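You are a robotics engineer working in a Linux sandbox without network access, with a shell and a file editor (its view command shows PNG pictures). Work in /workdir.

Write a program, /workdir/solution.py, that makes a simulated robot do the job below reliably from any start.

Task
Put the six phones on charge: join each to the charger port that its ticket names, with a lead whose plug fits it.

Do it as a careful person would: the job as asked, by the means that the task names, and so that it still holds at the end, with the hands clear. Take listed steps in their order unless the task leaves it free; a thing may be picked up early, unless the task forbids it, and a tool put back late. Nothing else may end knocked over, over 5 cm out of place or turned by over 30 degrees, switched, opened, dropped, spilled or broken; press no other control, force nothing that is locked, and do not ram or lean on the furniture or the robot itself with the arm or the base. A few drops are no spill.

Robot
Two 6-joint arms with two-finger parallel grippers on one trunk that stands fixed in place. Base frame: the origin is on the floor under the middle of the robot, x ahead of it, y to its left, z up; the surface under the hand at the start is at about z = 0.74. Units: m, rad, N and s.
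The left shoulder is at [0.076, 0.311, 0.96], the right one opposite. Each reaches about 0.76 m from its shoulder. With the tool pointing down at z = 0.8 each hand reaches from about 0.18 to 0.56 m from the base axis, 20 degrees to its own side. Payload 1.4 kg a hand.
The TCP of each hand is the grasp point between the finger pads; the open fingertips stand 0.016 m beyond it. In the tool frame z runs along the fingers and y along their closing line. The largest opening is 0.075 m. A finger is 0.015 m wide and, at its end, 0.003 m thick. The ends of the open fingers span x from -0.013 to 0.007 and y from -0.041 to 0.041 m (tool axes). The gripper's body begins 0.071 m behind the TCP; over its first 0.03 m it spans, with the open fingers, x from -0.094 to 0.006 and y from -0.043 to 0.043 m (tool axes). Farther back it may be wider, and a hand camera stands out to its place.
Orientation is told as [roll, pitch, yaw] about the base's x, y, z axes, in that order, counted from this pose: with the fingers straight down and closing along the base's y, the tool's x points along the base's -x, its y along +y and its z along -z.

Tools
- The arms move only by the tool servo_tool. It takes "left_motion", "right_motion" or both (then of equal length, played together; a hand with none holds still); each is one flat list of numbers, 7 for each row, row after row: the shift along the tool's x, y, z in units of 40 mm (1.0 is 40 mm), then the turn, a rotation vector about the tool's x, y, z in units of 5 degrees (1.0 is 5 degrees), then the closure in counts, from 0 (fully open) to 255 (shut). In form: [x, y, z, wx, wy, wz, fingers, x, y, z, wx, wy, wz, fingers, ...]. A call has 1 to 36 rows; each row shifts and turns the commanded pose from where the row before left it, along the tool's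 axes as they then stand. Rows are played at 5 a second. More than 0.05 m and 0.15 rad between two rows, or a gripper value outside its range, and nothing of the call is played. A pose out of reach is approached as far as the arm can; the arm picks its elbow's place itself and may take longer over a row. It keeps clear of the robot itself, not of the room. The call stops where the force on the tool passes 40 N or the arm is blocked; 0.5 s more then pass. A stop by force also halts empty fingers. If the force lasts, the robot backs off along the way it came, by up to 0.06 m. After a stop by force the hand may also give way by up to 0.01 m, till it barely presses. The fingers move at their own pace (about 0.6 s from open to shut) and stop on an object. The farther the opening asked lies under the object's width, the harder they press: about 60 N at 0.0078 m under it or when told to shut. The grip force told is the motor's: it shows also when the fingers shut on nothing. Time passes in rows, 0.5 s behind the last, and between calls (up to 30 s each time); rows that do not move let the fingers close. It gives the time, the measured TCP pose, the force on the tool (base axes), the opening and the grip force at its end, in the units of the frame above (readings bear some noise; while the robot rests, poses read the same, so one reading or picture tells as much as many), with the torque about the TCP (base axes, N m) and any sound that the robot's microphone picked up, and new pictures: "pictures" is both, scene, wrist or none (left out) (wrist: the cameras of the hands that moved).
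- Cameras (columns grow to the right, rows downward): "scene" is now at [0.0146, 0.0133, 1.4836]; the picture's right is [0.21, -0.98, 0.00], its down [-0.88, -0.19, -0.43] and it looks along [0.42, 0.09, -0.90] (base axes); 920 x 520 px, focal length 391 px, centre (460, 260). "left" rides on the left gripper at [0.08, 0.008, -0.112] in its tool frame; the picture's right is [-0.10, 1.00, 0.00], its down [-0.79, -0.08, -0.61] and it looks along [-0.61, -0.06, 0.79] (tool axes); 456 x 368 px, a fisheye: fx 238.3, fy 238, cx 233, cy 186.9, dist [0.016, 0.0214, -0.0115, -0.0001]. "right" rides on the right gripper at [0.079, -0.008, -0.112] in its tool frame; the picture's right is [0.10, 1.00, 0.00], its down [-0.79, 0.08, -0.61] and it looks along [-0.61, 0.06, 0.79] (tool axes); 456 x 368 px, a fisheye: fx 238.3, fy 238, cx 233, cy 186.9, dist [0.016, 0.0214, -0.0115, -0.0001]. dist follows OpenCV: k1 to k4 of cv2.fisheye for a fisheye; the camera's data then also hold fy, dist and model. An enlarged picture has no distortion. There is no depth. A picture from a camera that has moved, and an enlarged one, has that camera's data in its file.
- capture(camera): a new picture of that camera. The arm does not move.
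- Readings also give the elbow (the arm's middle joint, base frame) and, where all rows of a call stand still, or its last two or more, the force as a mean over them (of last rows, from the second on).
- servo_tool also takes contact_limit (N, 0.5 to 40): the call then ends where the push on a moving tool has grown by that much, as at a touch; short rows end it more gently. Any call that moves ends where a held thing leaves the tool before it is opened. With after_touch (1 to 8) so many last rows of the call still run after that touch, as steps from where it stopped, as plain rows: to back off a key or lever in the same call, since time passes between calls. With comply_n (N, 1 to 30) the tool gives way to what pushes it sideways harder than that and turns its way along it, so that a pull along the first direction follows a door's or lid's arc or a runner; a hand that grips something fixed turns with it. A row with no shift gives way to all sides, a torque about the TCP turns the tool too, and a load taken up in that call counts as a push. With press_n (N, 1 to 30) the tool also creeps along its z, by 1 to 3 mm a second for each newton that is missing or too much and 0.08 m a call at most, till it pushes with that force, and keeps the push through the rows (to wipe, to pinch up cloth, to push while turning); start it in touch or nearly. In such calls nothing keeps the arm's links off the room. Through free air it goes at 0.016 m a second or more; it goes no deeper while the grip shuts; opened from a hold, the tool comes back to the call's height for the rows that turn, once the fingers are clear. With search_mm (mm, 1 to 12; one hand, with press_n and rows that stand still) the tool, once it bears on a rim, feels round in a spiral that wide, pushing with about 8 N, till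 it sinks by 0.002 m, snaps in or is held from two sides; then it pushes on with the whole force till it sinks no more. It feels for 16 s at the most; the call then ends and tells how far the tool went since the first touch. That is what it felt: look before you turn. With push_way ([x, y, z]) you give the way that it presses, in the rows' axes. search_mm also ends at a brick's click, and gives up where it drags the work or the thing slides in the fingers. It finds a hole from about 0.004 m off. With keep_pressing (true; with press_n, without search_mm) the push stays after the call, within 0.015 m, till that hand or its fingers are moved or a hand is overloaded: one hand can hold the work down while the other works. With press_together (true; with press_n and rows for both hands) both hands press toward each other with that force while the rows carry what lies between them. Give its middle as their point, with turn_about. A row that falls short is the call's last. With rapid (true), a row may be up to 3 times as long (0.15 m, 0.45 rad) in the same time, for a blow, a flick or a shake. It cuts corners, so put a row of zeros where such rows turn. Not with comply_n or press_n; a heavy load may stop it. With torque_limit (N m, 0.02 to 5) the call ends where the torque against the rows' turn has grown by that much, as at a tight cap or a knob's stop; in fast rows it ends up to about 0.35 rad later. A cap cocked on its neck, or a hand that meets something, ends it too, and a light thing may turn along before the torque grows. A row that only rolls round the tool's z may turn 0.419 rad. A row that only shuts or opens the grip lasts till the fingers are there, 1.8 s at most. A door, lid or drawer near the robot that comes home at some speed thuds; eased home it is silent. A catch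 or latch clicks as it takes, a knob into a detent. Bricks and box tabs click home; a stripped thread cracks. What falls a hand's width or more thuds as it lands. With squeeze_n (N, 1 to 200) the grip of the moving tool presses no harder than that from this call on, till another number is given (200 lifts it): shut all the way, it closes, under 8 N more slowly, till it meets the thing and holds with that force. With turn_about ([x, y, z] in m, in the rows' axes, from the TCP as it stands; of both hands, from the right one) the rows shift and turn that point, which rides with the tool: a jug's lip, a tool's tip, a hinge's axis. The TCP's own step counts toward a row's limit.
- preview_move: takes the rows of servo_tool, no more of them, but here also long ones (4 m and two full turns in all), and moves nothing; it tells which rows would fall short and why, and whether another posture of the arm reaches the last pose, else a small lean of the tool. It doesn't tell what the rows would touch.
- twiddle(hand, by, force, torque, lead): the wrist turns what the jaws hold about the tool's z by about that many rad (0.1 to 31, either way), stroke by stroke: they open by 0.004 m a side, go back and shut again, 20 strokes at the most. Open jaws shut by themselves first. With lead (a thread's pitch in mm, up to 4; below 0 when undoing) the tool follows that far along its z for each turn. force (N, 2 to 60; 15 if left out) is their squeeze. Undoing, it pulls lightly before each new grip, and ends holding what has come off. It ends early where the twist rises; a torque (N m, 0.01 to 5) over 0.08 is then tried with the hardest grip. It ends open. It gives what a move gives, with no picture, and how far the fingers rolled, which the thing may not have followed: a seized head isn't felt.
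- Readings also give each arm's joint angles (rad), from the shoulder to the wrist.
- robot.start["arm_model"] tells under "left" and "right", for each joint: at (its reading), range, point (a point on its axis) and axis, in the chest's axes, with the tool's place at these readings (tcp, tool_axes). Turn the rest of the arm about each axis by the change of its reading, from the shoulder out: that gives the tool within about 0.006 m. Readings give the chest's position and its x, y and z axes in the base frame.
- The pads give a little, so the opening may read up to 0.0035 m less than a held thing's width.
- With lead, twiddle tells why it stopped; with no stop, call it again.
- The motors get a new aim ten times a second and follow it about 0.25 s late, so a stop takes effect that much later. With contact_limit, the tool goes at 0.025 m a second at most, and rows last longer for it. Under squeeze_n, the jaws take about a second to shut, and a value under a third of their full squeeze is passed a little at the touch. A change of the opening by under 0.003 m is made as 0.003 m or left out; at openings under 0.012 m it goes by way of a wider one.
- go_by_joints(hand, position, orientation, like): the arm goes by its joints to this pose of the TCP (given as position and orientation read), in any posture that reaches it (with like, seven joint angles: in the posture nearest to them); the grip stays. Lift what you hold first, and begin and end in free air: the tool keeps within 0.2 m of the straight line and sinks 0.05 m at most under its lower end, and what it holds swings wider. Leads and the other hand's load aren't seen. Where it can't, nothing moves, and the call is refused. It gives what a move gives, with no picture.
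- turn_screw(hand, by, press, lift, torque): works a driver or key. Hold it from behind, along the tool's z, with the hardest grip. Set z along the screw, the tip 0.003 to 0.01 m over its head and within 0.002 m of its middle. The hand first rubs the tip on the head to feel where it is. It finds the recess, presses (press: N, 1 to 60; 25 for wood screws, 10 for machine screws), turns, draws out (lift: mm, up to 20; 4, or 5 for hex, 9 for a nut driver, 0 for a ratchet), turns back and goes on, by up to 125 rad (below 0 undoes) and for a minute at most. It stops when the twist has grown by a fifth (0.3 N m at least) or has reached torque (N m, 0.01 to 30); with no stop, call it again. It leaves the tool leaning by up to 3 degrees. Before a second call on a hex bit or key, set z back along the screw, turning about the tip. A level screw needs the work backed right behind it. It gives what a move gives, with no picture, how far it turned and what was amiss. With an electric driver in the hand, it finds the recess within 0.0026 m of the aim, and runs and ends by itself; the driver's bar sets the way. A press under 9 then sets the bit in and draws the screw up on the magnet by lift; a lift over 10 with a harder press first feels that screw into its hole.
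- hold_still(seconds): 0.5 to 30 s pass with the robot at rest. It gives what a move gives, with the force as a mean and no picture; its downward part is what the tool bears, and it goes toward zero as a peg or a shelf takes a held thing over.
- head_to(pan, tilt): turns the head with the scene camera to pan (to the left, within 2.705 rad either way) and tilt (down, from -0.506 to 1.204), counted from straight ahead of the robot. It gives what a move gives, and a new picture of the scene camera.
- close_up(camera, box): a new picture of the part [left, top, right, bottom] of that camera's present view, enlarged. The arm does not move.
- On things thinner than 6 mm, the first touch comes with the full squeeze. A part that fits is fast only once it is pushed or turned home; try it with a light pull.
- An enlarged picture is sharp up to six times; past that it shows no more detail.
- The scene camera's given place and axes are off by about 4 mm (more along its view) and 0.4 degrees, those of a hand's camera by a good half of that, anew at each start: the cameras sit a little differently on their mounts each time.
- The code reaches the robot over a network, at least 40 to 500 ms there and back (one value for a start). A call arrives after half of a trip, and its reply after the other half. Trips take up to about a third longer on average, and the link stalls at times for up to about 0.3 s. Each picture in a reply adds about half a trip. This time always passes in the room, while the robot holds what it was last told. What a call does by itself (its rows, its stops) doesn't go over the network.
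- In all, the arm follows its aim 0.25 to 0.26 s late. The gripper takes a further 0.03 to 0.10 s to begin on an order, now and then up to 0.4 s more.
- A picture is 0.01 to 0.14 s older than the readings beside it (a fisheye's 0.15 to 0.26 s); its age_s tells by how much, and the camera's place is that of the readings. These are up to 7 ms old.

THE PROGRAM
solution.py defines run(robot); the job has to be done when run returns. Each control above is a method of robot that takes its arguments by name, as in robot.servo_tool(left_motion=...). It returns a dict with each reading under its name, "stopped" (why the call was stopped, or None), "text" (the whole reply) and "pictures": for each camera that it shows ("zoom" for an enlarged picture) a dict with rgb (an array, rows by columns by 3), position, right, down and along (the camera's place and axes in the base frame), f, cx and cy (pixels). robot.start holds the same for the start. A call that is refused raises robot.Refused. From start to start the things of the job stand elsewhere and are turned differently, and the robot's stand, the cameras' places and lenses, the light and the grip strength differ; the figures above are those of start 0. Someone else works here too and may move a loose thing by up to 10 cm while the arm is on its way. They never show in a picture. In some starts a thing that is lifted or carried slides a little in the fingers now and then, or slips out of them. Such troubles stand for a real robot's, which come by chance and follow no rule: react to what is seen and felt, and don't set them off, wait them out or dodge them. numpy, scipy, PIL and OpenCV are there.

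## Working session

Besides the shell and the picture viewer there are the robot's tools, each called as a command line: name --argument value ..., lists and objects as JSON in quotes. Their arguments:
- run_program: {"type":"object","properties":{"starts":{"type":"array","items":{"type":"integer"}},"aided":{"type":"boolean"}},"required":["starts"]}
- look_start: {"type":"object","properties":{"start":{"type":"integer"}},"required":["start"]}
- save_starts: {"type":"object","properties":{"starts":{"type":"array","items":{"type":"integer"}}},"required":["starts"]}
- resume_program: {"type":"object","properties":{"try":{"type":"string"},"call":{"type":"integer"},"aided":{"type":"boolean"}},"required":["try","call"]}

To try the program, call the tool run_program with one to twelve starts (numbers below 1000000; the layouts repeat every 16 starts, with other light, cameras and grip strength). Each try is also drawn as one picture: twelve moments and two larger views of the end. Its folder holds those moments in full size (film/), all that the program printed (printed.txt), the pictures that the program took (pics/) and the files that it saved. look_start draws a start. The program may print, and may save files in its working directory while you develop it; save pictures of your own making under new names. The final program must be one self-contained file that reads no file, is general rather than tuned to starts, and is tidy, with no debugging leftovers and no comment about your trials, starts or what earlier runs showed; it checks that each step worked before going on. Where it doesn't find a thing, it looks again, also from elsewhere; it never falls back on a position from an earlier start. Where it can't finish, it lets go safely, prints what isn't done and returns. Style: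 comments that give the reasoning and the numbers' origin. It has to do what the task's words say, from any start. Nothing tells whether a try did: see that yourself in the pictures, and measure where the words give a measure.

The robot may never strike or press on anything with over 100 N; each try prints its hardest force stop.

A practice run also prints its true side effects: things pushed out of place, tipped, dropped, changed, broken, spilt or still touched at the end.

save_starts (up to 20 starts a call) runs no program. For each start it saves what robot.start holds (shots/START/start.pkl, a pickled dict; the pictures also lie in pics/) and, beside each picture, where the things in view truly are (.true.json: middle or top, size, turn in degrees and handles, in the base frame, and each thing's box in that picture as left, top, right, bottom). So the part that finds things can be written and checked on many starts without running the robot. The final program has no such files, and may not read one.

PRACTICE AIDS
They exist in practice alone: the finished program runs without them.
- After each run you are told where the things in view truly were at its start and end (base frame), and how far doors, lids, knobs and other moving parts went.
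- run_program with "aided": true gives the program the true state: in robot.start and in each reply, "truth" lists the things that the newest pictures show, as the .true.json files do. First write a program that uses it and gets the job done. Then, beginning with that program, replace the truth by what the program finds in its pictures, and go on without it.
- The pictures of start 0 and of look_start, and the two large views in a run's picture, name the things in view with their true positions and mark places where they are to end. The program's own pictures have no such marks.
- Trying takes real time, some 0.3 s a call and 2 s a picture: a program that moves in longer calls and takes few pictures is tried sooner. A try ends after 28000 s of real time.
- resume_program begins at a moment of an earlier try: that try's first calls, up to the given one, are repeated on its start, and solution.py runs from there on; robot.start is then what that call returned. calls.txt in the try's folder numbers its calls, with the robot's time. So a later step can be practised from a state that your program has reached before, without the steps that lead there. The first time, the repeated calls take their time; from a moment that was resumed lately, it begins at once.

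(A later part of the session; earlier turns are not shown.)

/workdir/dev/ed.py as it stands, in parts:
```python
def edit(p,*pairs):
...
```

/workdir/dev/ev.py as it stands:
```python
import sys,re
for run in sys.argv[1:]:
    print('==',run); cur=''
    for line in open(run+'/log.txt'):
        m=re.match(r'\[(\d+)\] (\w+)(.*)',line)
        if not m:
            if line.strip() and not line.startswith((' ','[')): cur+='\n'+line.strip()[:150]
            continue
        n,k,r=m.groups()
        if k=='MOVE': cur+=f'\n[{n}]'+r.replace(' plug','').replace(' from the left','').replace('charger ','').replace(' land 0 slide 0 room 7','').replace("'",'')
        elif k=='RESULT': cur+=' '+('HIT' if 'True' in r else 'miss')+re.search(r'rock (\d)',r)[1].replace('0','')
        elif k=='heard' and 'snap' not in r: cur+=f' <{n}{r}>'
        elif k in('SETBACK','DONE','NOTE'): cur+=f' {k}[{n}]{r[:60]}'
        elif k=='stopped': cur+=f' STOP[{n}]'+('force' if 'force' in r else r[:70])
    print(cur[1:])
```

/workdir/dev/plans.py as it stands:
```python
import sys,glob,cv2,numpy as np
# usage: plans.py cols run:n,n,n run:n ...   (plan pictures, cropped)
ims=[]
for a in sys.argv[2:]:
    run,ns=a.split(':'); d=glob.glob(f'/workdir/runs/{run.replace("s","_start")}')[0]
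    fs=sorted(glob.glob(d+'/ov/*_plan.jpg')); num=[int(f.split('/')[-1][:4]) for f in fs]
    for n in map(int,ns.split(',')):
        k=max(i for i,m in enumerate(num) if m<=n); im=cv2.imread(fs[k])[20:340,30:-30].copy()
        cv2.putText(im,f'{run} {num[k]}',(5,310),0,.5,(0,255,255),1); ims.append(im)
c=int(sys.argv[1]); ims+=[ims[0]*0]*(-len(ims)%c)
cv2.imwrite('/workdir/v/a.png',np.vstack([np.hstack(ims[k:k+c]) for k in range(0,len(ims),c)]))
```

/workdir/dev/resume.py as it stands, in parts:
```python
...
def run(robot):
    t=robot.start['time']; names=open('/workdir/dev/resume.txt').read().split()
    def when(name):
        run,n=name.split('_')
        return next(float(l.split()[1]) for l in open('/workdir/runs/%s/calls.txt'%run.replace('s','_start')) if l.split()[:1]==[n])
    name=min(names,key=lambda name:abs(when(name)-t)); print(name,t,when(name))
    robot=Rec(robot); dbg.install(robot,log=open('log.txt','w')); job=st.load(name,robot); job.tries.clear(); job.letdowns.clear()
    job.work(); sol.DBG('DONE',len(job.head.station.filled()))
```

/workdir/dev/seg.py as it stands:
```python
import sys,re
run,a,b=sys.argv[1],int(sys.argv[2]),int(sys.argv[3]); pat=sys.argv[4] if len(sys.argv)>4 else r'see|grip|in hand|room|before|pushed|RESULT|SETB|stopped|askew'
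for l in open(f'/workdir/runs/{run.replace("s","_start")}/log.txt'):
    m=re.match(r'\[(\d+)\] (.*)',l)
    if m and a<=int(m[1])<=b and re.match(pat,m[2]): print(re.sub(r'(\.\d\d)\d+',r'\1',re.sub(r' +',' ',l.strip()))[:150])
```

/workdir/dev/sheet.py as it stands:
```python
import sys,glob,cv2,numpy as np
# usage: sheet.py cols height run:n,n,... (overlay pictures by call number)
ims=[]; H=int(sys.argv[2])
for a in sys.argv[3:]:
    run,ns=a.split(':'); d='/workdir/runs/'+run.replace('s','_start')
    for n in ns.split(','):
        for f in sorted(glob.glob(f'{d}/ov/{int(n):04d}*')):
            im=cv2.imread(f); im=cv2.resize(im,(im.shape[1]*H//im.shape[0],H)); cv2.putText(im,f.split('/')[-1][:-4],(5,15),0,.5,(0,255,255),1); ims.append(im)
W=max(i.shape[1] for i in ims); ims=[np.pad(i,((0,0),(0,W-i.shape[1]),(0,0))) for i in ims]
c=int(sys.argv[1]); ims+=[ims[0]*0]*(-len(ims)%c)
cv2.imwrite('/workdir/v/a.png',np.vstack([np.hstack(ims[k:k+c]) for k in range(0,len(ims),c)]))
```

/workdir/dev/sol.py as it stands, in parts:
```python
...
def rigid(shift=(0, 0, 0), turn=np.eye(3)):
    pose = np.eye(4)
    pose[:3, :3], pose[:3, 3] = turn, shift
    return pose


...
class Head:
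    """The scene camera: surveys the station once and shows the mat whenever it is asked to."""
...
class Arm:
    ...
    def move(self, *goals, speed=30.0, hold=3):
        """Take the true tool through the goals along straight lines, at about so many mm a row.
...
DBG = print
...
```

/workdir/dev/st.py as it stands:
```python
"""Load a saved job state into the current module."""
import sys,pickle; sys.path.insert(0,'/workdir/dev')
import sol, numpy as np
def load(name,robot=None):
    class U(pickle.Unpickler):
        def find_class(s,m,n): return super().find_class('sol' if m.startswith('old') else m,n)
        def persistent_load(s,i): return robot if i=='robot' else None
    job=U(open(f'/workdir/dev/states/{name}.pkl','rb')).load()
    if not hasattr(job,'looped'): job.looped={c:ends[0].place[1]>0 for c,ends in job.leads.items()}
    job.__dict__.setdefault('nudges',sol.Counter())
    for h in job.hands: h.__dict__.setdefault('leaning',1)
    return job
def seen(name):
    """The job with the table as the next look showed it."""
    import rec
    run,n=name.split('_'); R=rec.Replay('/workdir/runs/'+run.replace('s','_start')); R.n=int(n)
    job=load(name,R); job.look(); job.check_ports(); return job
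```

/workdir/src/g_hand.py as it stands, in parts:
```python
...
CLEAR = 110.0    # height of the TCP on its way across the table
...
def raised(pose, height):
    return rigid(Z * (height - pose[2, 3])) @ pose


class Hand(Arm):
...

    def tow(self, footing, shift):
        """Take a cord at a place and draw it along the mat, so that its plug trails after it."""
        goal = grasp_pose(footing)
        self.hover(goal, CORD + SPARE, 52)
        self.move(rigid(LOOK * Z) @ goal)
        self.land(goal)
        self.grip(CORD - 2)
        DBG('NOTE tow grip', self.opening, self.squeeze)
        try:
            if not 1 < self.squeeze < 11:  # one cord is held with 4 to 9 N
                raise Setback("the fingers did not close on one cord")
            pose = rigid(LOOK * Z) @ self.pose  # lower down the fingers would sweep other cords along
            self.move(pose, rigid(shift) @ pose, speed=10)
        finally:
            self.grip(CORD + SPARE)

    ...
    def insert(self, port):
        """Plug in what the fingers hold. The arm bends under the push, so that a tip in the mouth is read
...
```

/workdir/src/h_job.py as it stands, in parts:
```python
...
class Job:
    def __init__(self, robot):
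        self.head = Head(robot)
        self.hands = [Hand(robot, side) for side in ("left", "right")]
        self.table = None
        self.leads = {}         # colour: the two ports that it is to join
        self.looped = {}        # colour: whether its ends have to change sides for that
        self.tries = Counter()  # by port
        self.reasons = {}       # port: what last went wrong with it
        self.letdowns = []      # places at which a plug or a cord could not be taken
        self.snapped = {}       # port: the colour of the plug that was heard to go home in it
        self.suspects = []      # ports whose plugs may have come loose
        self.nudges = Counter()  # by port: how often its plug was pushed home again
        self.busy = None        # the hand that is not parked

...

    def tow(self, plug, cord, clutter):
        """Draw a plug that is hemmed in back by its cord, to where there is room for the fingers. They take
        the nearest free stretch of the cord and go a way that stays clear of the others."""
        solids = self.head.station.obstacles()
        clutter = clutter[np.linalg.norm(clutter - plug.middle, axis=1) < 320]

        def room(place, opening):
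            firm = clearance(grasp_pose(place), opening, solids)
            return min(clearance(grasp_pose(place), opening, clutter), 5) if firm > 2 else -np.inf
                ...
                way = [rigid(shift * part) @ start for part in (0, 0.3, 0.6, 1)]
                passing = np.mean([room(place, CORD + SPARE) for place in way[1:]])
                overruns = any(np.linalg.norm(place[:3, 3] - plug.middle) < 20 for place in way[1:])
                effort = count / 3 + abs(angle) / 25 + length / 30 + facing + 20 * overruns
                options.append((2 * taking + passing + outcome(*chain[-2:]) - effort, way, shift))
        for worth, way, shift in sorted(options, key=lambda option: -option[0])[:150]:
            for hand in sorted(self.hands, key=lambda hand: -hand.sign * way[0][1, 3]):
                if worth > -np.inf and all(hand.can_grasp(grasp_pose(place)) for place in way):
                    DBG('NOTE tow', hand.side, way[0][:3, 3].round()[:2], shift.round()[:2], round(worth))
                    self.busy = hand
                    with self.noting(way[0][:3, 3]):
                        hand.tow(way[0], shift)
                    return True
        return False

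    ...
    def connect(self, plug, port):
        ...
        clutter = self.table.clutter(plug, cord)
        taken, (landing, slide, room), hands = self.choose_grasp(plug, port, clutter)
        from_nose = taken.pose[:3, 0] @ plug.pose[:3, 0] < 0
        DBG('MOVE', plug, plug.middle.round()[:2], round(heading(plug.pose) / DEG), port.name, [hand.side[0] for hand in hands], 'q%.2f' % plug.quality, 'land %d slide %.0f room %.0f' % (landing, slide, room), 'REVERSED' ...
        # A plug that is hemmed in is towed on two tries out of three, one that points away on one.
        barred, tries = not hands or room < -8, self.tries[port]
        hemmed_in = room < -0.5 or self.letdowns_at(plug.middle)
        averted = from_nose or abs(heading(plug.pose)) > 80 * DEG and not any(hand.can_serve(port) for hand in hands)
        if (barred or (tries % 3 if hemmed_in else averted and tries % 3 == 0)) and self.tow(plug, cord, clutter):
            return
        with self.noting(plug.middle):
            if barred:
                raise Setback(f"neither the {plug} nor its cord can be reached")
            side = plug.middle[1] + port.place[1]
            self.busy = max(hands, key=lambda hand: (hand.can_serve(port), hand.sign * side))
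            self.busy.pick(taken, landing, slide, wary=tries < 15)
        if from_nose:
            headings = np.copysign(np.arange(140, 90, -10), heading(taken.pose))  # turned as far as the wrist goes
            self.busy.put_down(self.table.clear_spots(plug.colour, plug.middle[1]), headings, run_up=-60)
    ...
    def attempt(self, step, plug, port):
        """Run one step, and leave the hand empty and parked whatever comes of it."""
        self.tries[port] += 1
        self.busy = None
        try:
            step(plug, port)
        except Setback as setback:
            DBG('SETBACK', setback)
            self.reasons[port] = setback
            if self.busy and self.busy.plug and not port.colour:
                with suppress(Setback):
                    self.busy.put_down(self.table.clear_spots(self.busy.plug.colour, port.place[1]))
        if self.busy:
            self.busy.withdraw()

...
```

```bash
cd /workdir; grep -E "at phone 3" runs/049_start143/log.txt | cut -c1-120; for f in runs/04[89]_*/log.txt; do grep -E " at (phone|charger)" $f | tail -12; done | awk '{q=$(NF-4); x=$(NF-2); a=$NF; if (q>0.6) {n++; if (a>4||a<-4||x<-0.3) print}} END {print n}' | cut -c1-120
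```

```text
[131] at phone 3 from the left pink small plug 1.00 x 0.1 a 0.7
[166] at phone 3 from the left pink small plug 1.00 x 0.3 a 1.3
[201] at phone 3 from the left pink small plug 0.99 x 0.3 a 0.7
[236] at phone 3 from the left pink small plug 0.99 x 0.3 a 0.9
[277] at phone 3 from the left pink small plug 1.00 x 0.3 a 0.8
[313] at phone 3 from the left pink small plug 0.99 x 0.1 a 0.9
[356] at phone 3 from the left pink small plug 1.00 x 0.3 a 0.8
[392] at phone 3 from the left pink small plug 0.99 x 0.3 a 0.7
[426] at phone 3 from the left pink small plug 1.00 x 0.3 a 0.7
[460] at phone 3 from the left pink small plug 1.00 x 0.3 a 0.7
[501] at phone 3 from the left pink small plug 1.00 x -1.1 a 4.6
[501] MOVE pink small plug reseat phone 3 from the left ['left']
[520] at phone 3 from the left pink small plug 1.00 x -0.2 a 0.1
264
```

```bash
cd /workdir; cp -r src src_049; cat > /tmp/e1.py <<'EOF'
import sys; sys.path.insert(0,'/workdir/dev')
from ed import edit
edit('g_hand.py',
('''    def tow(self, footing, shift):
        """Take a cord at a place and draw it along the mat, so that its plug trails after it."""
''','''    def tow(self, footing, shift, dangle):
        """Take a cord at a place and draw it along the mat, so that its plug trails after it.
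        The plug may first be left to dangle, which lets a twisted cord unwind."""
'''),
('''            self.move(pose, rigid(shift) @ pose, speed=10)
''','''            self.move(raised(pose, CLEAR + 30) if dangle else pose, rigid(shift) @ pose, speed=10)
'''),
)
edit('h_job.py',
('def tow(self, plug, cord, clutter):','def tow(self, plug, cord, clutter, dangle):'),
('hand.tow(way[0], shift)','hand.tow(way[0], shift, dangle)'),
("shift.round()[:2], round(worth))","shift.round()[:2], round(worth), 'DANGLE' * dangle)"),
('''        if (barred or (tries % 3 if hemmed_in else averted and tries % 3 == 0)) and self.tow(plug, cord, clutter):
            return
''','''        stuck = tries > 6 and tries % 3 == 1  # whatever keeps going wrong, the lead is then laid anew
        if barred or stuck or (tries % 3 if hemmed_in else averted and tries % 3 == 0):
            if self.tow(plug, cord, clutter, dangle=stuck):
                return
'''),
('''        self.head = Head(robot)
''','''        self.mishaps = Setback, robot.Refused
        self.head = Head(robot)
'''),
('''        except Setback as setback:
            DBG('SETBACK', setback)''','''        except self.mishaps as setback:
            DBG('SETBACK', setback)'''),
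('with suppress(Setback):','with suppress(*self.mishaps):'),
('''    except Setback as setback:
        print("Not done:", setback)''','''    except job.mishaps as setback:
        print("Not done:", setback)'''),
)
EOF
python3 /tmp/e1.py && python3 dev/build.py; sed -i "s/    job.__dict__.setdefault('nudges',sol.Counter())/    job.__dict__.setdefault('nudges',sol.Counter()); job.mishaps=(sol.Setback,getattr(robot,'Refused',sol.Setback))/" dev/st.py; sed -i 's/job.tries.clear(); job.letdowns.clear()/job.letdowns.clear()/' dev/resume.py; cp dev/resume.py solution.py; grep -n "Refused" dev/rec.py
```

```text
15:        s.robot=robot; s.start=robot.start; s.Refused=robot.Refused; s.f=open('rec.pkl','wb'); s.n=0; s.last=robot.start
29:    class Refused(Exception): pass
```

resume_program --try "043_start84" --call 701

```text
start 84: the program ran to its end; ended at 1548 s after 397 calls; force stops 0; side effects: none; picture: runs/050_start84/film.png
truly, at the start (base frame, m): white lead middle [0.309, -0.064, 0.742]; white wide plug middle [0.451, -0.047, 0.744], turned -92.0 degrees; white small plug middle [0.45, -0.089, 0.744], turned -92.0 degrees; black lead middle [0.337, 0.281, 0.742]; black wide plug middle [0.479, 0.293, 0.744], turned -94.0 degrees; black pin plug middle [0.481, 0.25, 0.744], turned -94.0 degrees; yellow lead middle [0.315, -0.32, 0.742]; yellow wide plug middle [0.453, -0.284, 0.744], turned -84.0 degrees; yellow small plug middle [0.458, -0.326, 0.744], turned -84.0 degrees; teal lead middle [0.362, 0.137, 0.742]; teal wide plug middle [0.483, 0.213, 0.744], turned -66.0 degrees; teal small plug middle [0.501, 0.175, 0.744], turned -66.0 degrees; pink lead middle [0.294, 0.036, 0.742]; pink wide plug middle [0.434, 0.066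, 0.744], turned -87.0 degrees; pink small plug middle [0.437, 0.024, 0.744], turned -87.0 degrees; brown lead middle [0.372, -0.169, 0.742]
truly, at the end (base frame, m): white lead middle [0.406, -0.017, 0.752]; white wide plug middle [0.531, 0.105, 0.772], turned -90.0 degrees; white small plug middle [0.531, -0.146, 0.772], turned -90.0 degrees; black lead middle [0.443, 0.144, 0.756]; black wide plug middle [0.53, 0.003, 0.771], turned -90.0 degrees; black pin plug middle [0.503, 0.242, 0.745], turned -150.0 degrees; yellow lead middle [0.399, -0.132, 0.753]; yellow wide plug middle [0.53, -0.031, 0.772], turned -90.0 degrees; yellow small plug middle [0.532, -0.234, 0.772], turned -90.0 degrees; teal lead middle [0.437, 0.205, 0.759]; teal wide plug middle [0.53, 0.071, 0.772], turned -89.0 degrees; teal small plug middle [0.531, 0.359, 0.772], turned -89.0 degrees; pink lead middle [0.424, 0.06, 0.752]; pink wide plug middle [0.53, -0.065, 0.772], turned -90.0 degrees; pink small plug middle [0.531, 0.185, 0.772], turned -90.0 degrees; brown lead middle [0.431, -0.142, 0.754]
043s84_701 1091.9 1091.9
```

```bash
cd /workdir; python3 dev/ev.py runs/050_start84 | sed -E 's/NOTE\[[0-9]+\] again [^N]*//g' | cut -c1-240 | head -40
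```

```text
== runs/050_start84
[4] black pin [-140.  141.] 101 phone 2 [l, r] q1.01 land -9 slide 22 room 7  HOLD0/-28 NOTE[4] tow right [-128.  112.] [-18. -41.] 6 DANGLE STOP[11]: stopped in row 2 (right hand): the held thing left the tool; the com NOTE[11] tow grip 3.
[19] black pin [-140.  141.] 101 phone 2 [l, r] q1.09 land -9 slide 23 room 7  HOLD0/-28 SETBACK[28] the black pin plug is not where it was seen 
[44] black pin [-78. 280.] 9 phone 2 [l] q1.05 land 0 slide 13 room 3   SETBACK[48] the black pin plug is not where it was seen 
[73] black pin [-47. 220.] 179 phone 2 [l] q0.96 REVERSED  SETBACK[77] the black pin plug is not where it was seen 
[102] black pin [-77. 280.] 9 phone 2 [l] q0.90 land 0 slide 14 room 3   NOTE[102] tow left [-116.  287.] [-44.  10.] 15  NOTE[109] tow grip 1.5 1.0 SETBACK[110] the fingers did not close on one cord 
[135] black pin [-84. 281.] 155 phone 2 [l] q1.01 land -27 slide 49 room 7 REVERSED  SETBACK[144] the black pin plug is not where it was seen 
[160] black pin [-44. 265.] -26 phone 2 [l] q1.09 land 12 slide 0 room 7   SETBACK[166] the black pin plug is not where it was seen 
[182] black pin [-62. 274.] 142 phone 2 [l] q1.03 land -42 slide 71 room 3 REVERSED  SETBACK[191] the black pin plug is not where it was seen 
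[216] black pin [-39. 244.] -54 phone 2 [l] q1.01 land -42 slide 54 room 6   SETBACK[225] the black pin plug is not where it was seen 
[250] black pin [-31. 220.] 104 phone 2 [l] q0.99 land 0 slide 2 room -12  HOLD5/-28 SETBACK[250] neither the black pin plug nor its cord can be reached 
[275] black pin [-31. 220.] 103 phone 2 [l] q0.85 land 0 slide 3 room -16  HOLD5/-14 SETBACK[275] neither the black pin plug nor its cord can be reached 
[300] black pin [ -41. -226.] 152 phone 2 [r] q0.79 REVERSED  SETBACK[304] the black pin plug is not where it was seen 
[329] black pin [-144.  135.] 93 phone 2 [l, r] q0.80 land -12 slide 25 room 7  HOLD0/-28 NOTE[329] tow right [-133.  106.] [-15. -42.] -1 DANGLE NOTE[336] tow grip 3.0 5.8 SETBACK[337] out of reach 
[362] black pin [-144.  131.] 95 phone 2 [l, r] q0.89 land -6 slide 22 room 7  HOLD0/-28 NOTE[362] tow right [-113.   72.] [-80.   3.] -3  NOTE[369] tow grip 3.0 6.4 SETBACK[371] the arm was held back
[378] black wide reseat port 4 [right] miss3 DONE[397] 11
```

```bash
cd /workdir; python3 dev/seg.py 050s84 0 20 'MOVE|NOTE|SETBACK|stopped' | cut -c1-170; python3 dev/plans.py 3 050s84:4,19,135,216,329,397; cp v/a.png v/b.png; python3 dev/sheet.py 6 300 050s84:48,144,166,191,225 
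```

```text
[4] MOVE black pin plug [-140. 141.] 101 phone 2 from the left ['l', 'r'] q1.01 land -9 slide 22 room 7 HOLD0/-28
[4] NOTE tow right [-128. 112.] [-18. -41.] 6 DANGLE
[11] stopped: stopped in row 2 (right hand): the held thing left the tool; the commanded pose is now the measured one
[11] NOTE tow grip 3.0 6.8
[12] SETBACK out of reach
[19] MOVE black pin plug [-140. 141.] 101 phone 2 from the left ['l', 'r'] q1.09 land -9 slide 23 room 7 HOLD0/-28
```

View /workdir/v/b.png

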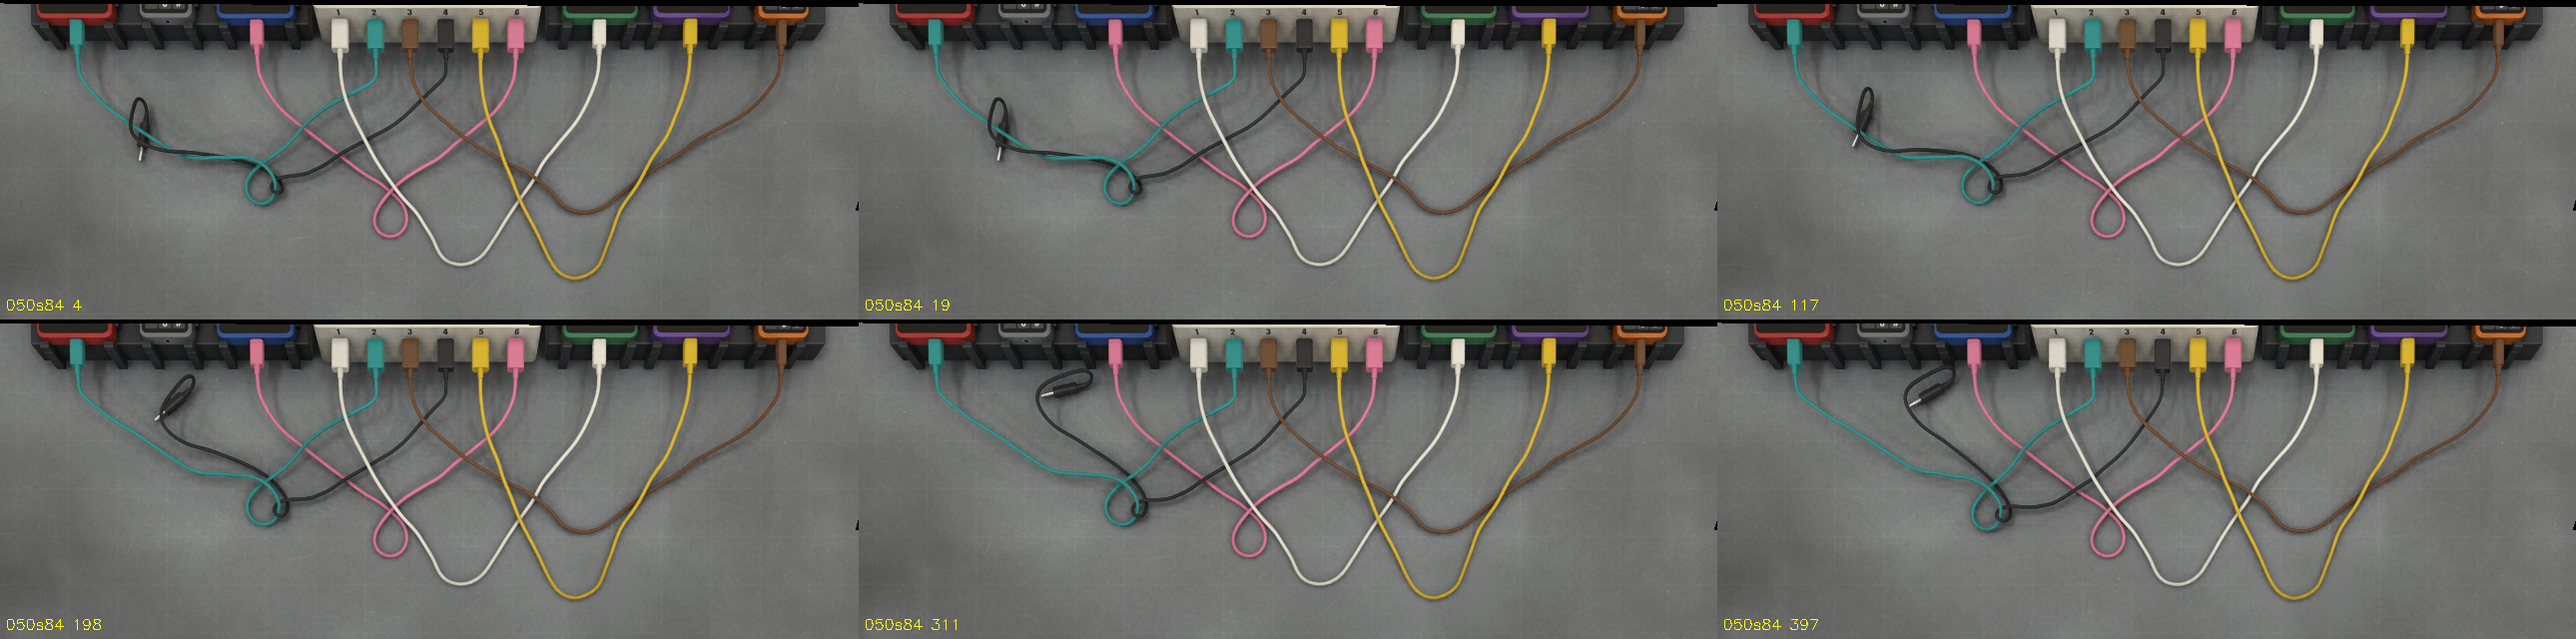

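View /workdir/v/a.png

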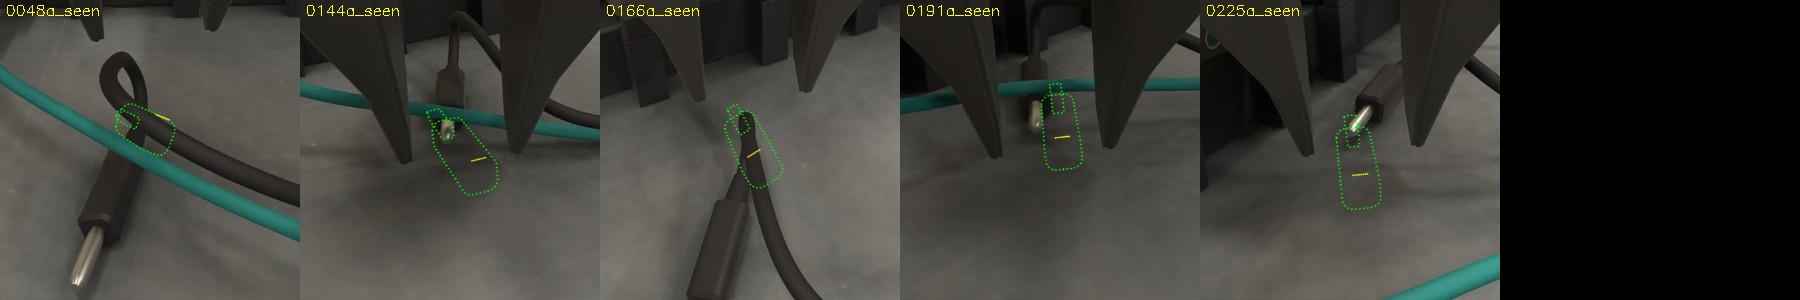

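```bash
cd /workdir; sed -i 's/raised(pose, CLEAR + 30) if dangle/raised(pose, CLEAR) if dangle/' src/g_hand.py; python3 dev/build.py; rm -rf runs/047_* runs/046_*
```

```text
(no output)
```

resume_program --try "043_start84" --call 701

```text
start 84: the program ran to its end; ended at 1521 s after 362 calls; force stops 0; side effects: none; picture: runs/051_start84/film.png
truly, at the start (base frame, m): white lead middle [0.309, -0.064, 0.742]; white wide plug middle [0.451, -0.047, 0.744], turned -92.0 degrees; white small plug middle [0.45, -0.089, 0.744], turned -92.0 degrees; black lead middle [0.337, 0.281, 0.742]; black wide plug middle [0.479, 0.293, 0.744], turned -94.0 degrees; black pin plug middle [0.481, 0.25, 0.744], turned -94.0 degrees; yellow lead middle [0.315, -0.32, 0.742]; yellow wide plug middle [0.453, -0.284, 0.744], turned -84.0 degrees; yellow small plug middle [0.458, -0.326, 0.744], turned -84.0 degrees; teal lead middle [0.362, 0.137, 0.742]; teal wide plug middle [0.483, 0.213, 0.744], turned -66.0 degrees; teal small plug middle [0.501, 0.175, 0.744], turned -66.0 degrees; pink lead middle [0.294, 0.036, 0.742]; pink wide plug middle [0.434, 0.066, 0.744], turned -87.0 degrees; pink small plug middle [0.437, 0.024, 0.744], turned -87.0 degrees; brown lead middle [0.372, -0.169, 0.742]
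truly, at the end (base frame, m): white lead middle [0.406, -0.019, 0.753]; white wide plug middle [0.531, 0.105, 0.772], turned -90.0 degrees; white small plug middle [0.531, -0.146, 0.772], turned -90.0 degrees; black lead middle [0.441, 0.155, 0.755]; black wide plug middle [0.53, 0.003, 0.772], turned -91.0 degrees; black pin plug middle [0.479, 0.263, 0.745], turned -154.0 degrees; yellow lead middle [0.399, -0.132, 0.753]; yellow wide plug middle [0.53, -0.031, 0.772], turned -90.0 degrees; yellow small plug middle [0.532, -0.234, 0.772], turned -90.0 degrees; teal lead middle [0.439, 0.209, 0.759]; teal wide plug middle [0.53, 0.071, 0.772], turned -89.0 degrees; teal small plug middle [0.531, 0.359, 0.772], turned -89.0 degrees; pink lead middle [0.424, 0.06, 0.752]; pink wide plug middle [0.53, -0.065, 0.772], turned -90.0 degrees; pink small plug middle [0.531, 0.185, 0.772], turned -90.0 degrees; brown lead middle [0.431, -0.142, 0.754]
043s84_701 1091.9 1091.9
```

```bash
cd /workdir; python3 dev/ev.py runs/051_start84 | sed -E 's/NOTE\[[0-9]+\] again [^N]*//g; s/STOP\[[0-9]+\]: stopped in row . .(left|right) hand.: the held thing left the tool; the com+/LEFT/' | cut -c1-240 | head -40
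```

```text
== runs/051_start84
[4] black pin [-140.  141.] 100 phone 2 [l, r] q1.03 land -9 slide 23 room 7  HOLD0/-28 NOTE[4] tow right [-128.  112.] [-18. -41.] 6 DANGLE NOTE[11] tow grip 3.0 5.1 
[38] black pin [-90. 271.] 170 phone 2 [l] q1.23 land -30 slide 45 room 7 REVERSED  SETBACK[44] the black pin plug is not where it was seen 
[69] black pin [-57. 271.] -13 phone 2 [l] q0.99 land 9 slide 0 room 7   SETBACK[78] the black pin plug is not where it was seen 
[103] black pin [-150.  133.] 91 phone 2 [l, r] q0.98 land -42 slide 57 room 4  HOLD0/-28 SETBACK[109] the black pin plug is not where it was seen 
[134] black pin [-48. 223.] -151 phone 2 [l] q0.97 REVERSED  SETBACK[138] the black pin plug is not where it was seen 
[163] black pin [-78. 275.] 159 phone 2 [l] q0.97 land -33 slide 56 room 7 REVERSED  SETBACK[172] the black pin plug is not where it was seen 
[188] black pin [-37. 258.] 144 phone 2 [l] q1.24 land 12 slide 0 room 7 REVERSED  
[224] black pin [-109.  268.] 128 phone 2 [l] q1.15 land -24 slide 44 room 7 REVERSED  SETBACK[233] the black pin plug is not where it was seen
[240] black pin [-97. 260.] 137 phone 2 [l] q1.07 land -36 slide 59 room 7 REVERSED  NOTE[240] tow left [-78. 247.] [ 32. -31.] -12  NOTE[247] tow grip 2.7 7.8
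[256] black pin [-65. 228.] -78 phone 2 [l] q1.09   NOTE[256] tow left [-51. 261.] [ 11. -44.] 8 DANGLE NOTE[263] tow grip 1.5 0.7 SETBACK[264] the fingers did not close on one cord 
[280] black pin [-70. 243.] 99 phone 2 [l] q1.33 land -39 slide 61 room 7  HOLD0/-14 SETBACK[289] the black pin plug is not where it was seen 
[305] black pin [-70. 243.] 99 phone 2 [l] q1.20 land -36 slide 61 room 7  HOLD0/-14 SETBACK[314] the black pin plug is not where it was seen 
[330] black pin [-79. 265.] 128 phone 2 [l] q1.13 land -42 slide 68 room 4 REVERSED  SETBACK[339] the black pin plug is not where it was seen
[346] black pin [-57. 235.] 121 phone 2 [l] q1.08 land -33 slide 55 room 7  HOLD0/-28 SETBACK[355] the black pin plug is not where it was seen DONE[362] 11
```

```bash
cd /workdir; ls runs/051_start84/ov | grep seen | tr '\n' ' '; python3 dev/sheet.py 7 300 051s84:228,230,233,284,286,289,309,311,314,350,352,355,199,201
```

```text
0042a_seen.jpg 0044a_seen.jpg 0073a_seen.jpg 0075a_seen.jpg 0078a_seen.jpg 0107a_seen.jpg 0109a_seen.jpg 0138a_seen.jpg 0167a_seen.jpg 0169a_seen.jpg 0172a_seen.jpg 0192a_seen.jpg 0194a_seen.jpg 0197a_seen.jpg 0228a_seen.jpg 0230a_seen.jpg 0233a_seen.jpg 0284a_seen.jpg 0286a_seen.jpg 0289a_seen.jpg 0309a_seen.jpg 0311a_seen.jpg 0314a_seen.jpg 0334a_seen.jpg 0336a_seen.jpg 0339a_seen.jpg 0350a_seen.jpg 0352a_seen.jpg 0355a_seen.jpg 
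```

View /workdir/v/a.png

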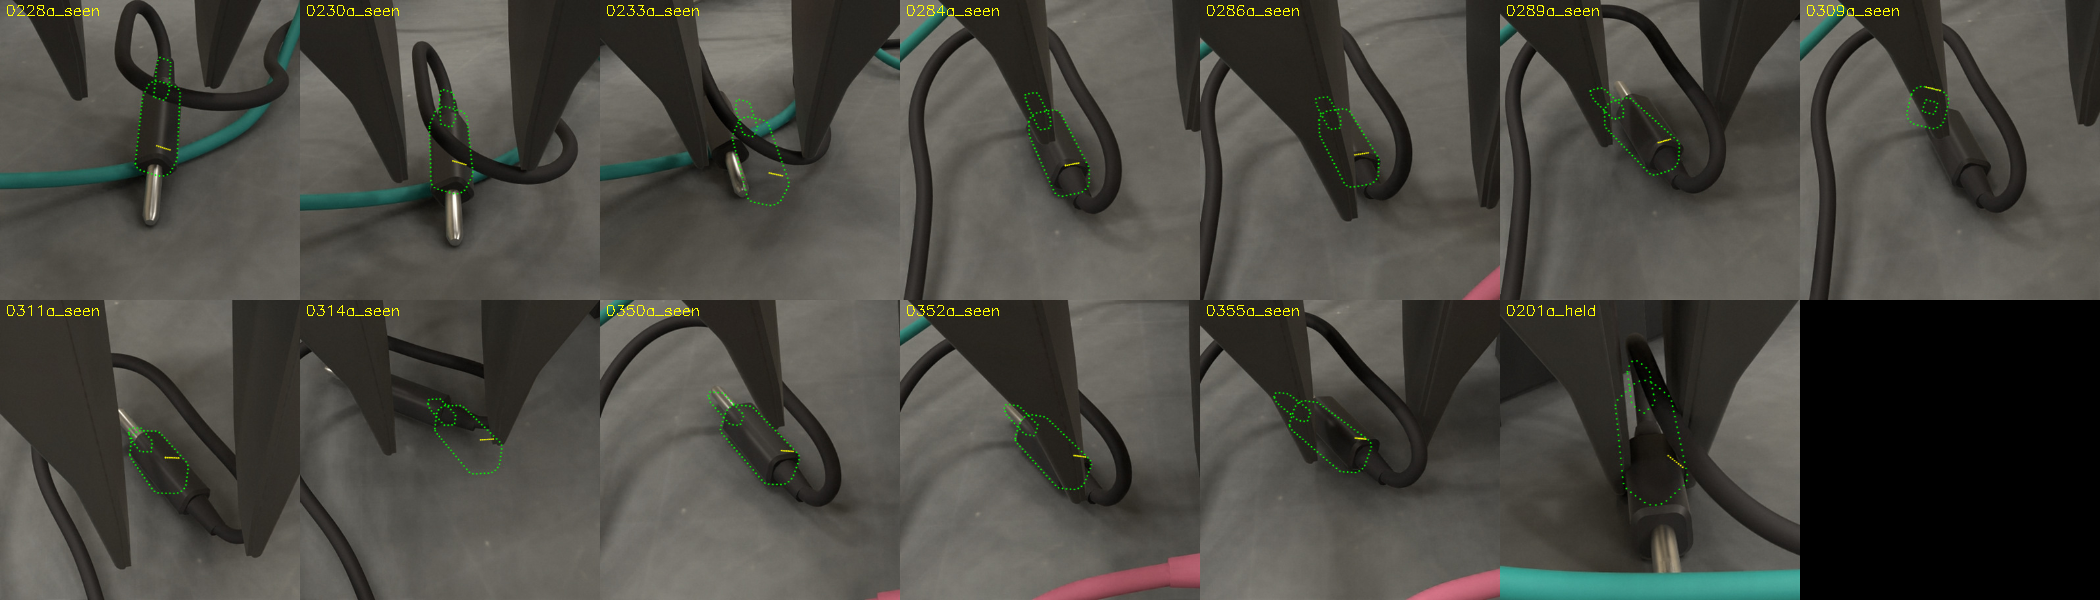

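```bash
cd /workdir && ls && wc -l src/*.py && ls runs | tail -5
```

```text
dev
pics
runs
shots
solution.py
src
src_035
src_036b
src_043
src_049
start0
v
   185 src/a_geom.py
   143 src/b_station.py
   125 src/c_scene.py
   170 src/d_plugs.py
   303 src/e_arm.py
   187 src/f_table.py
   418 src/g_hand.py
   366 src/h_job.py
  1897 total
049_start140
049_start141
049_start143
050_start84
051_start84
```

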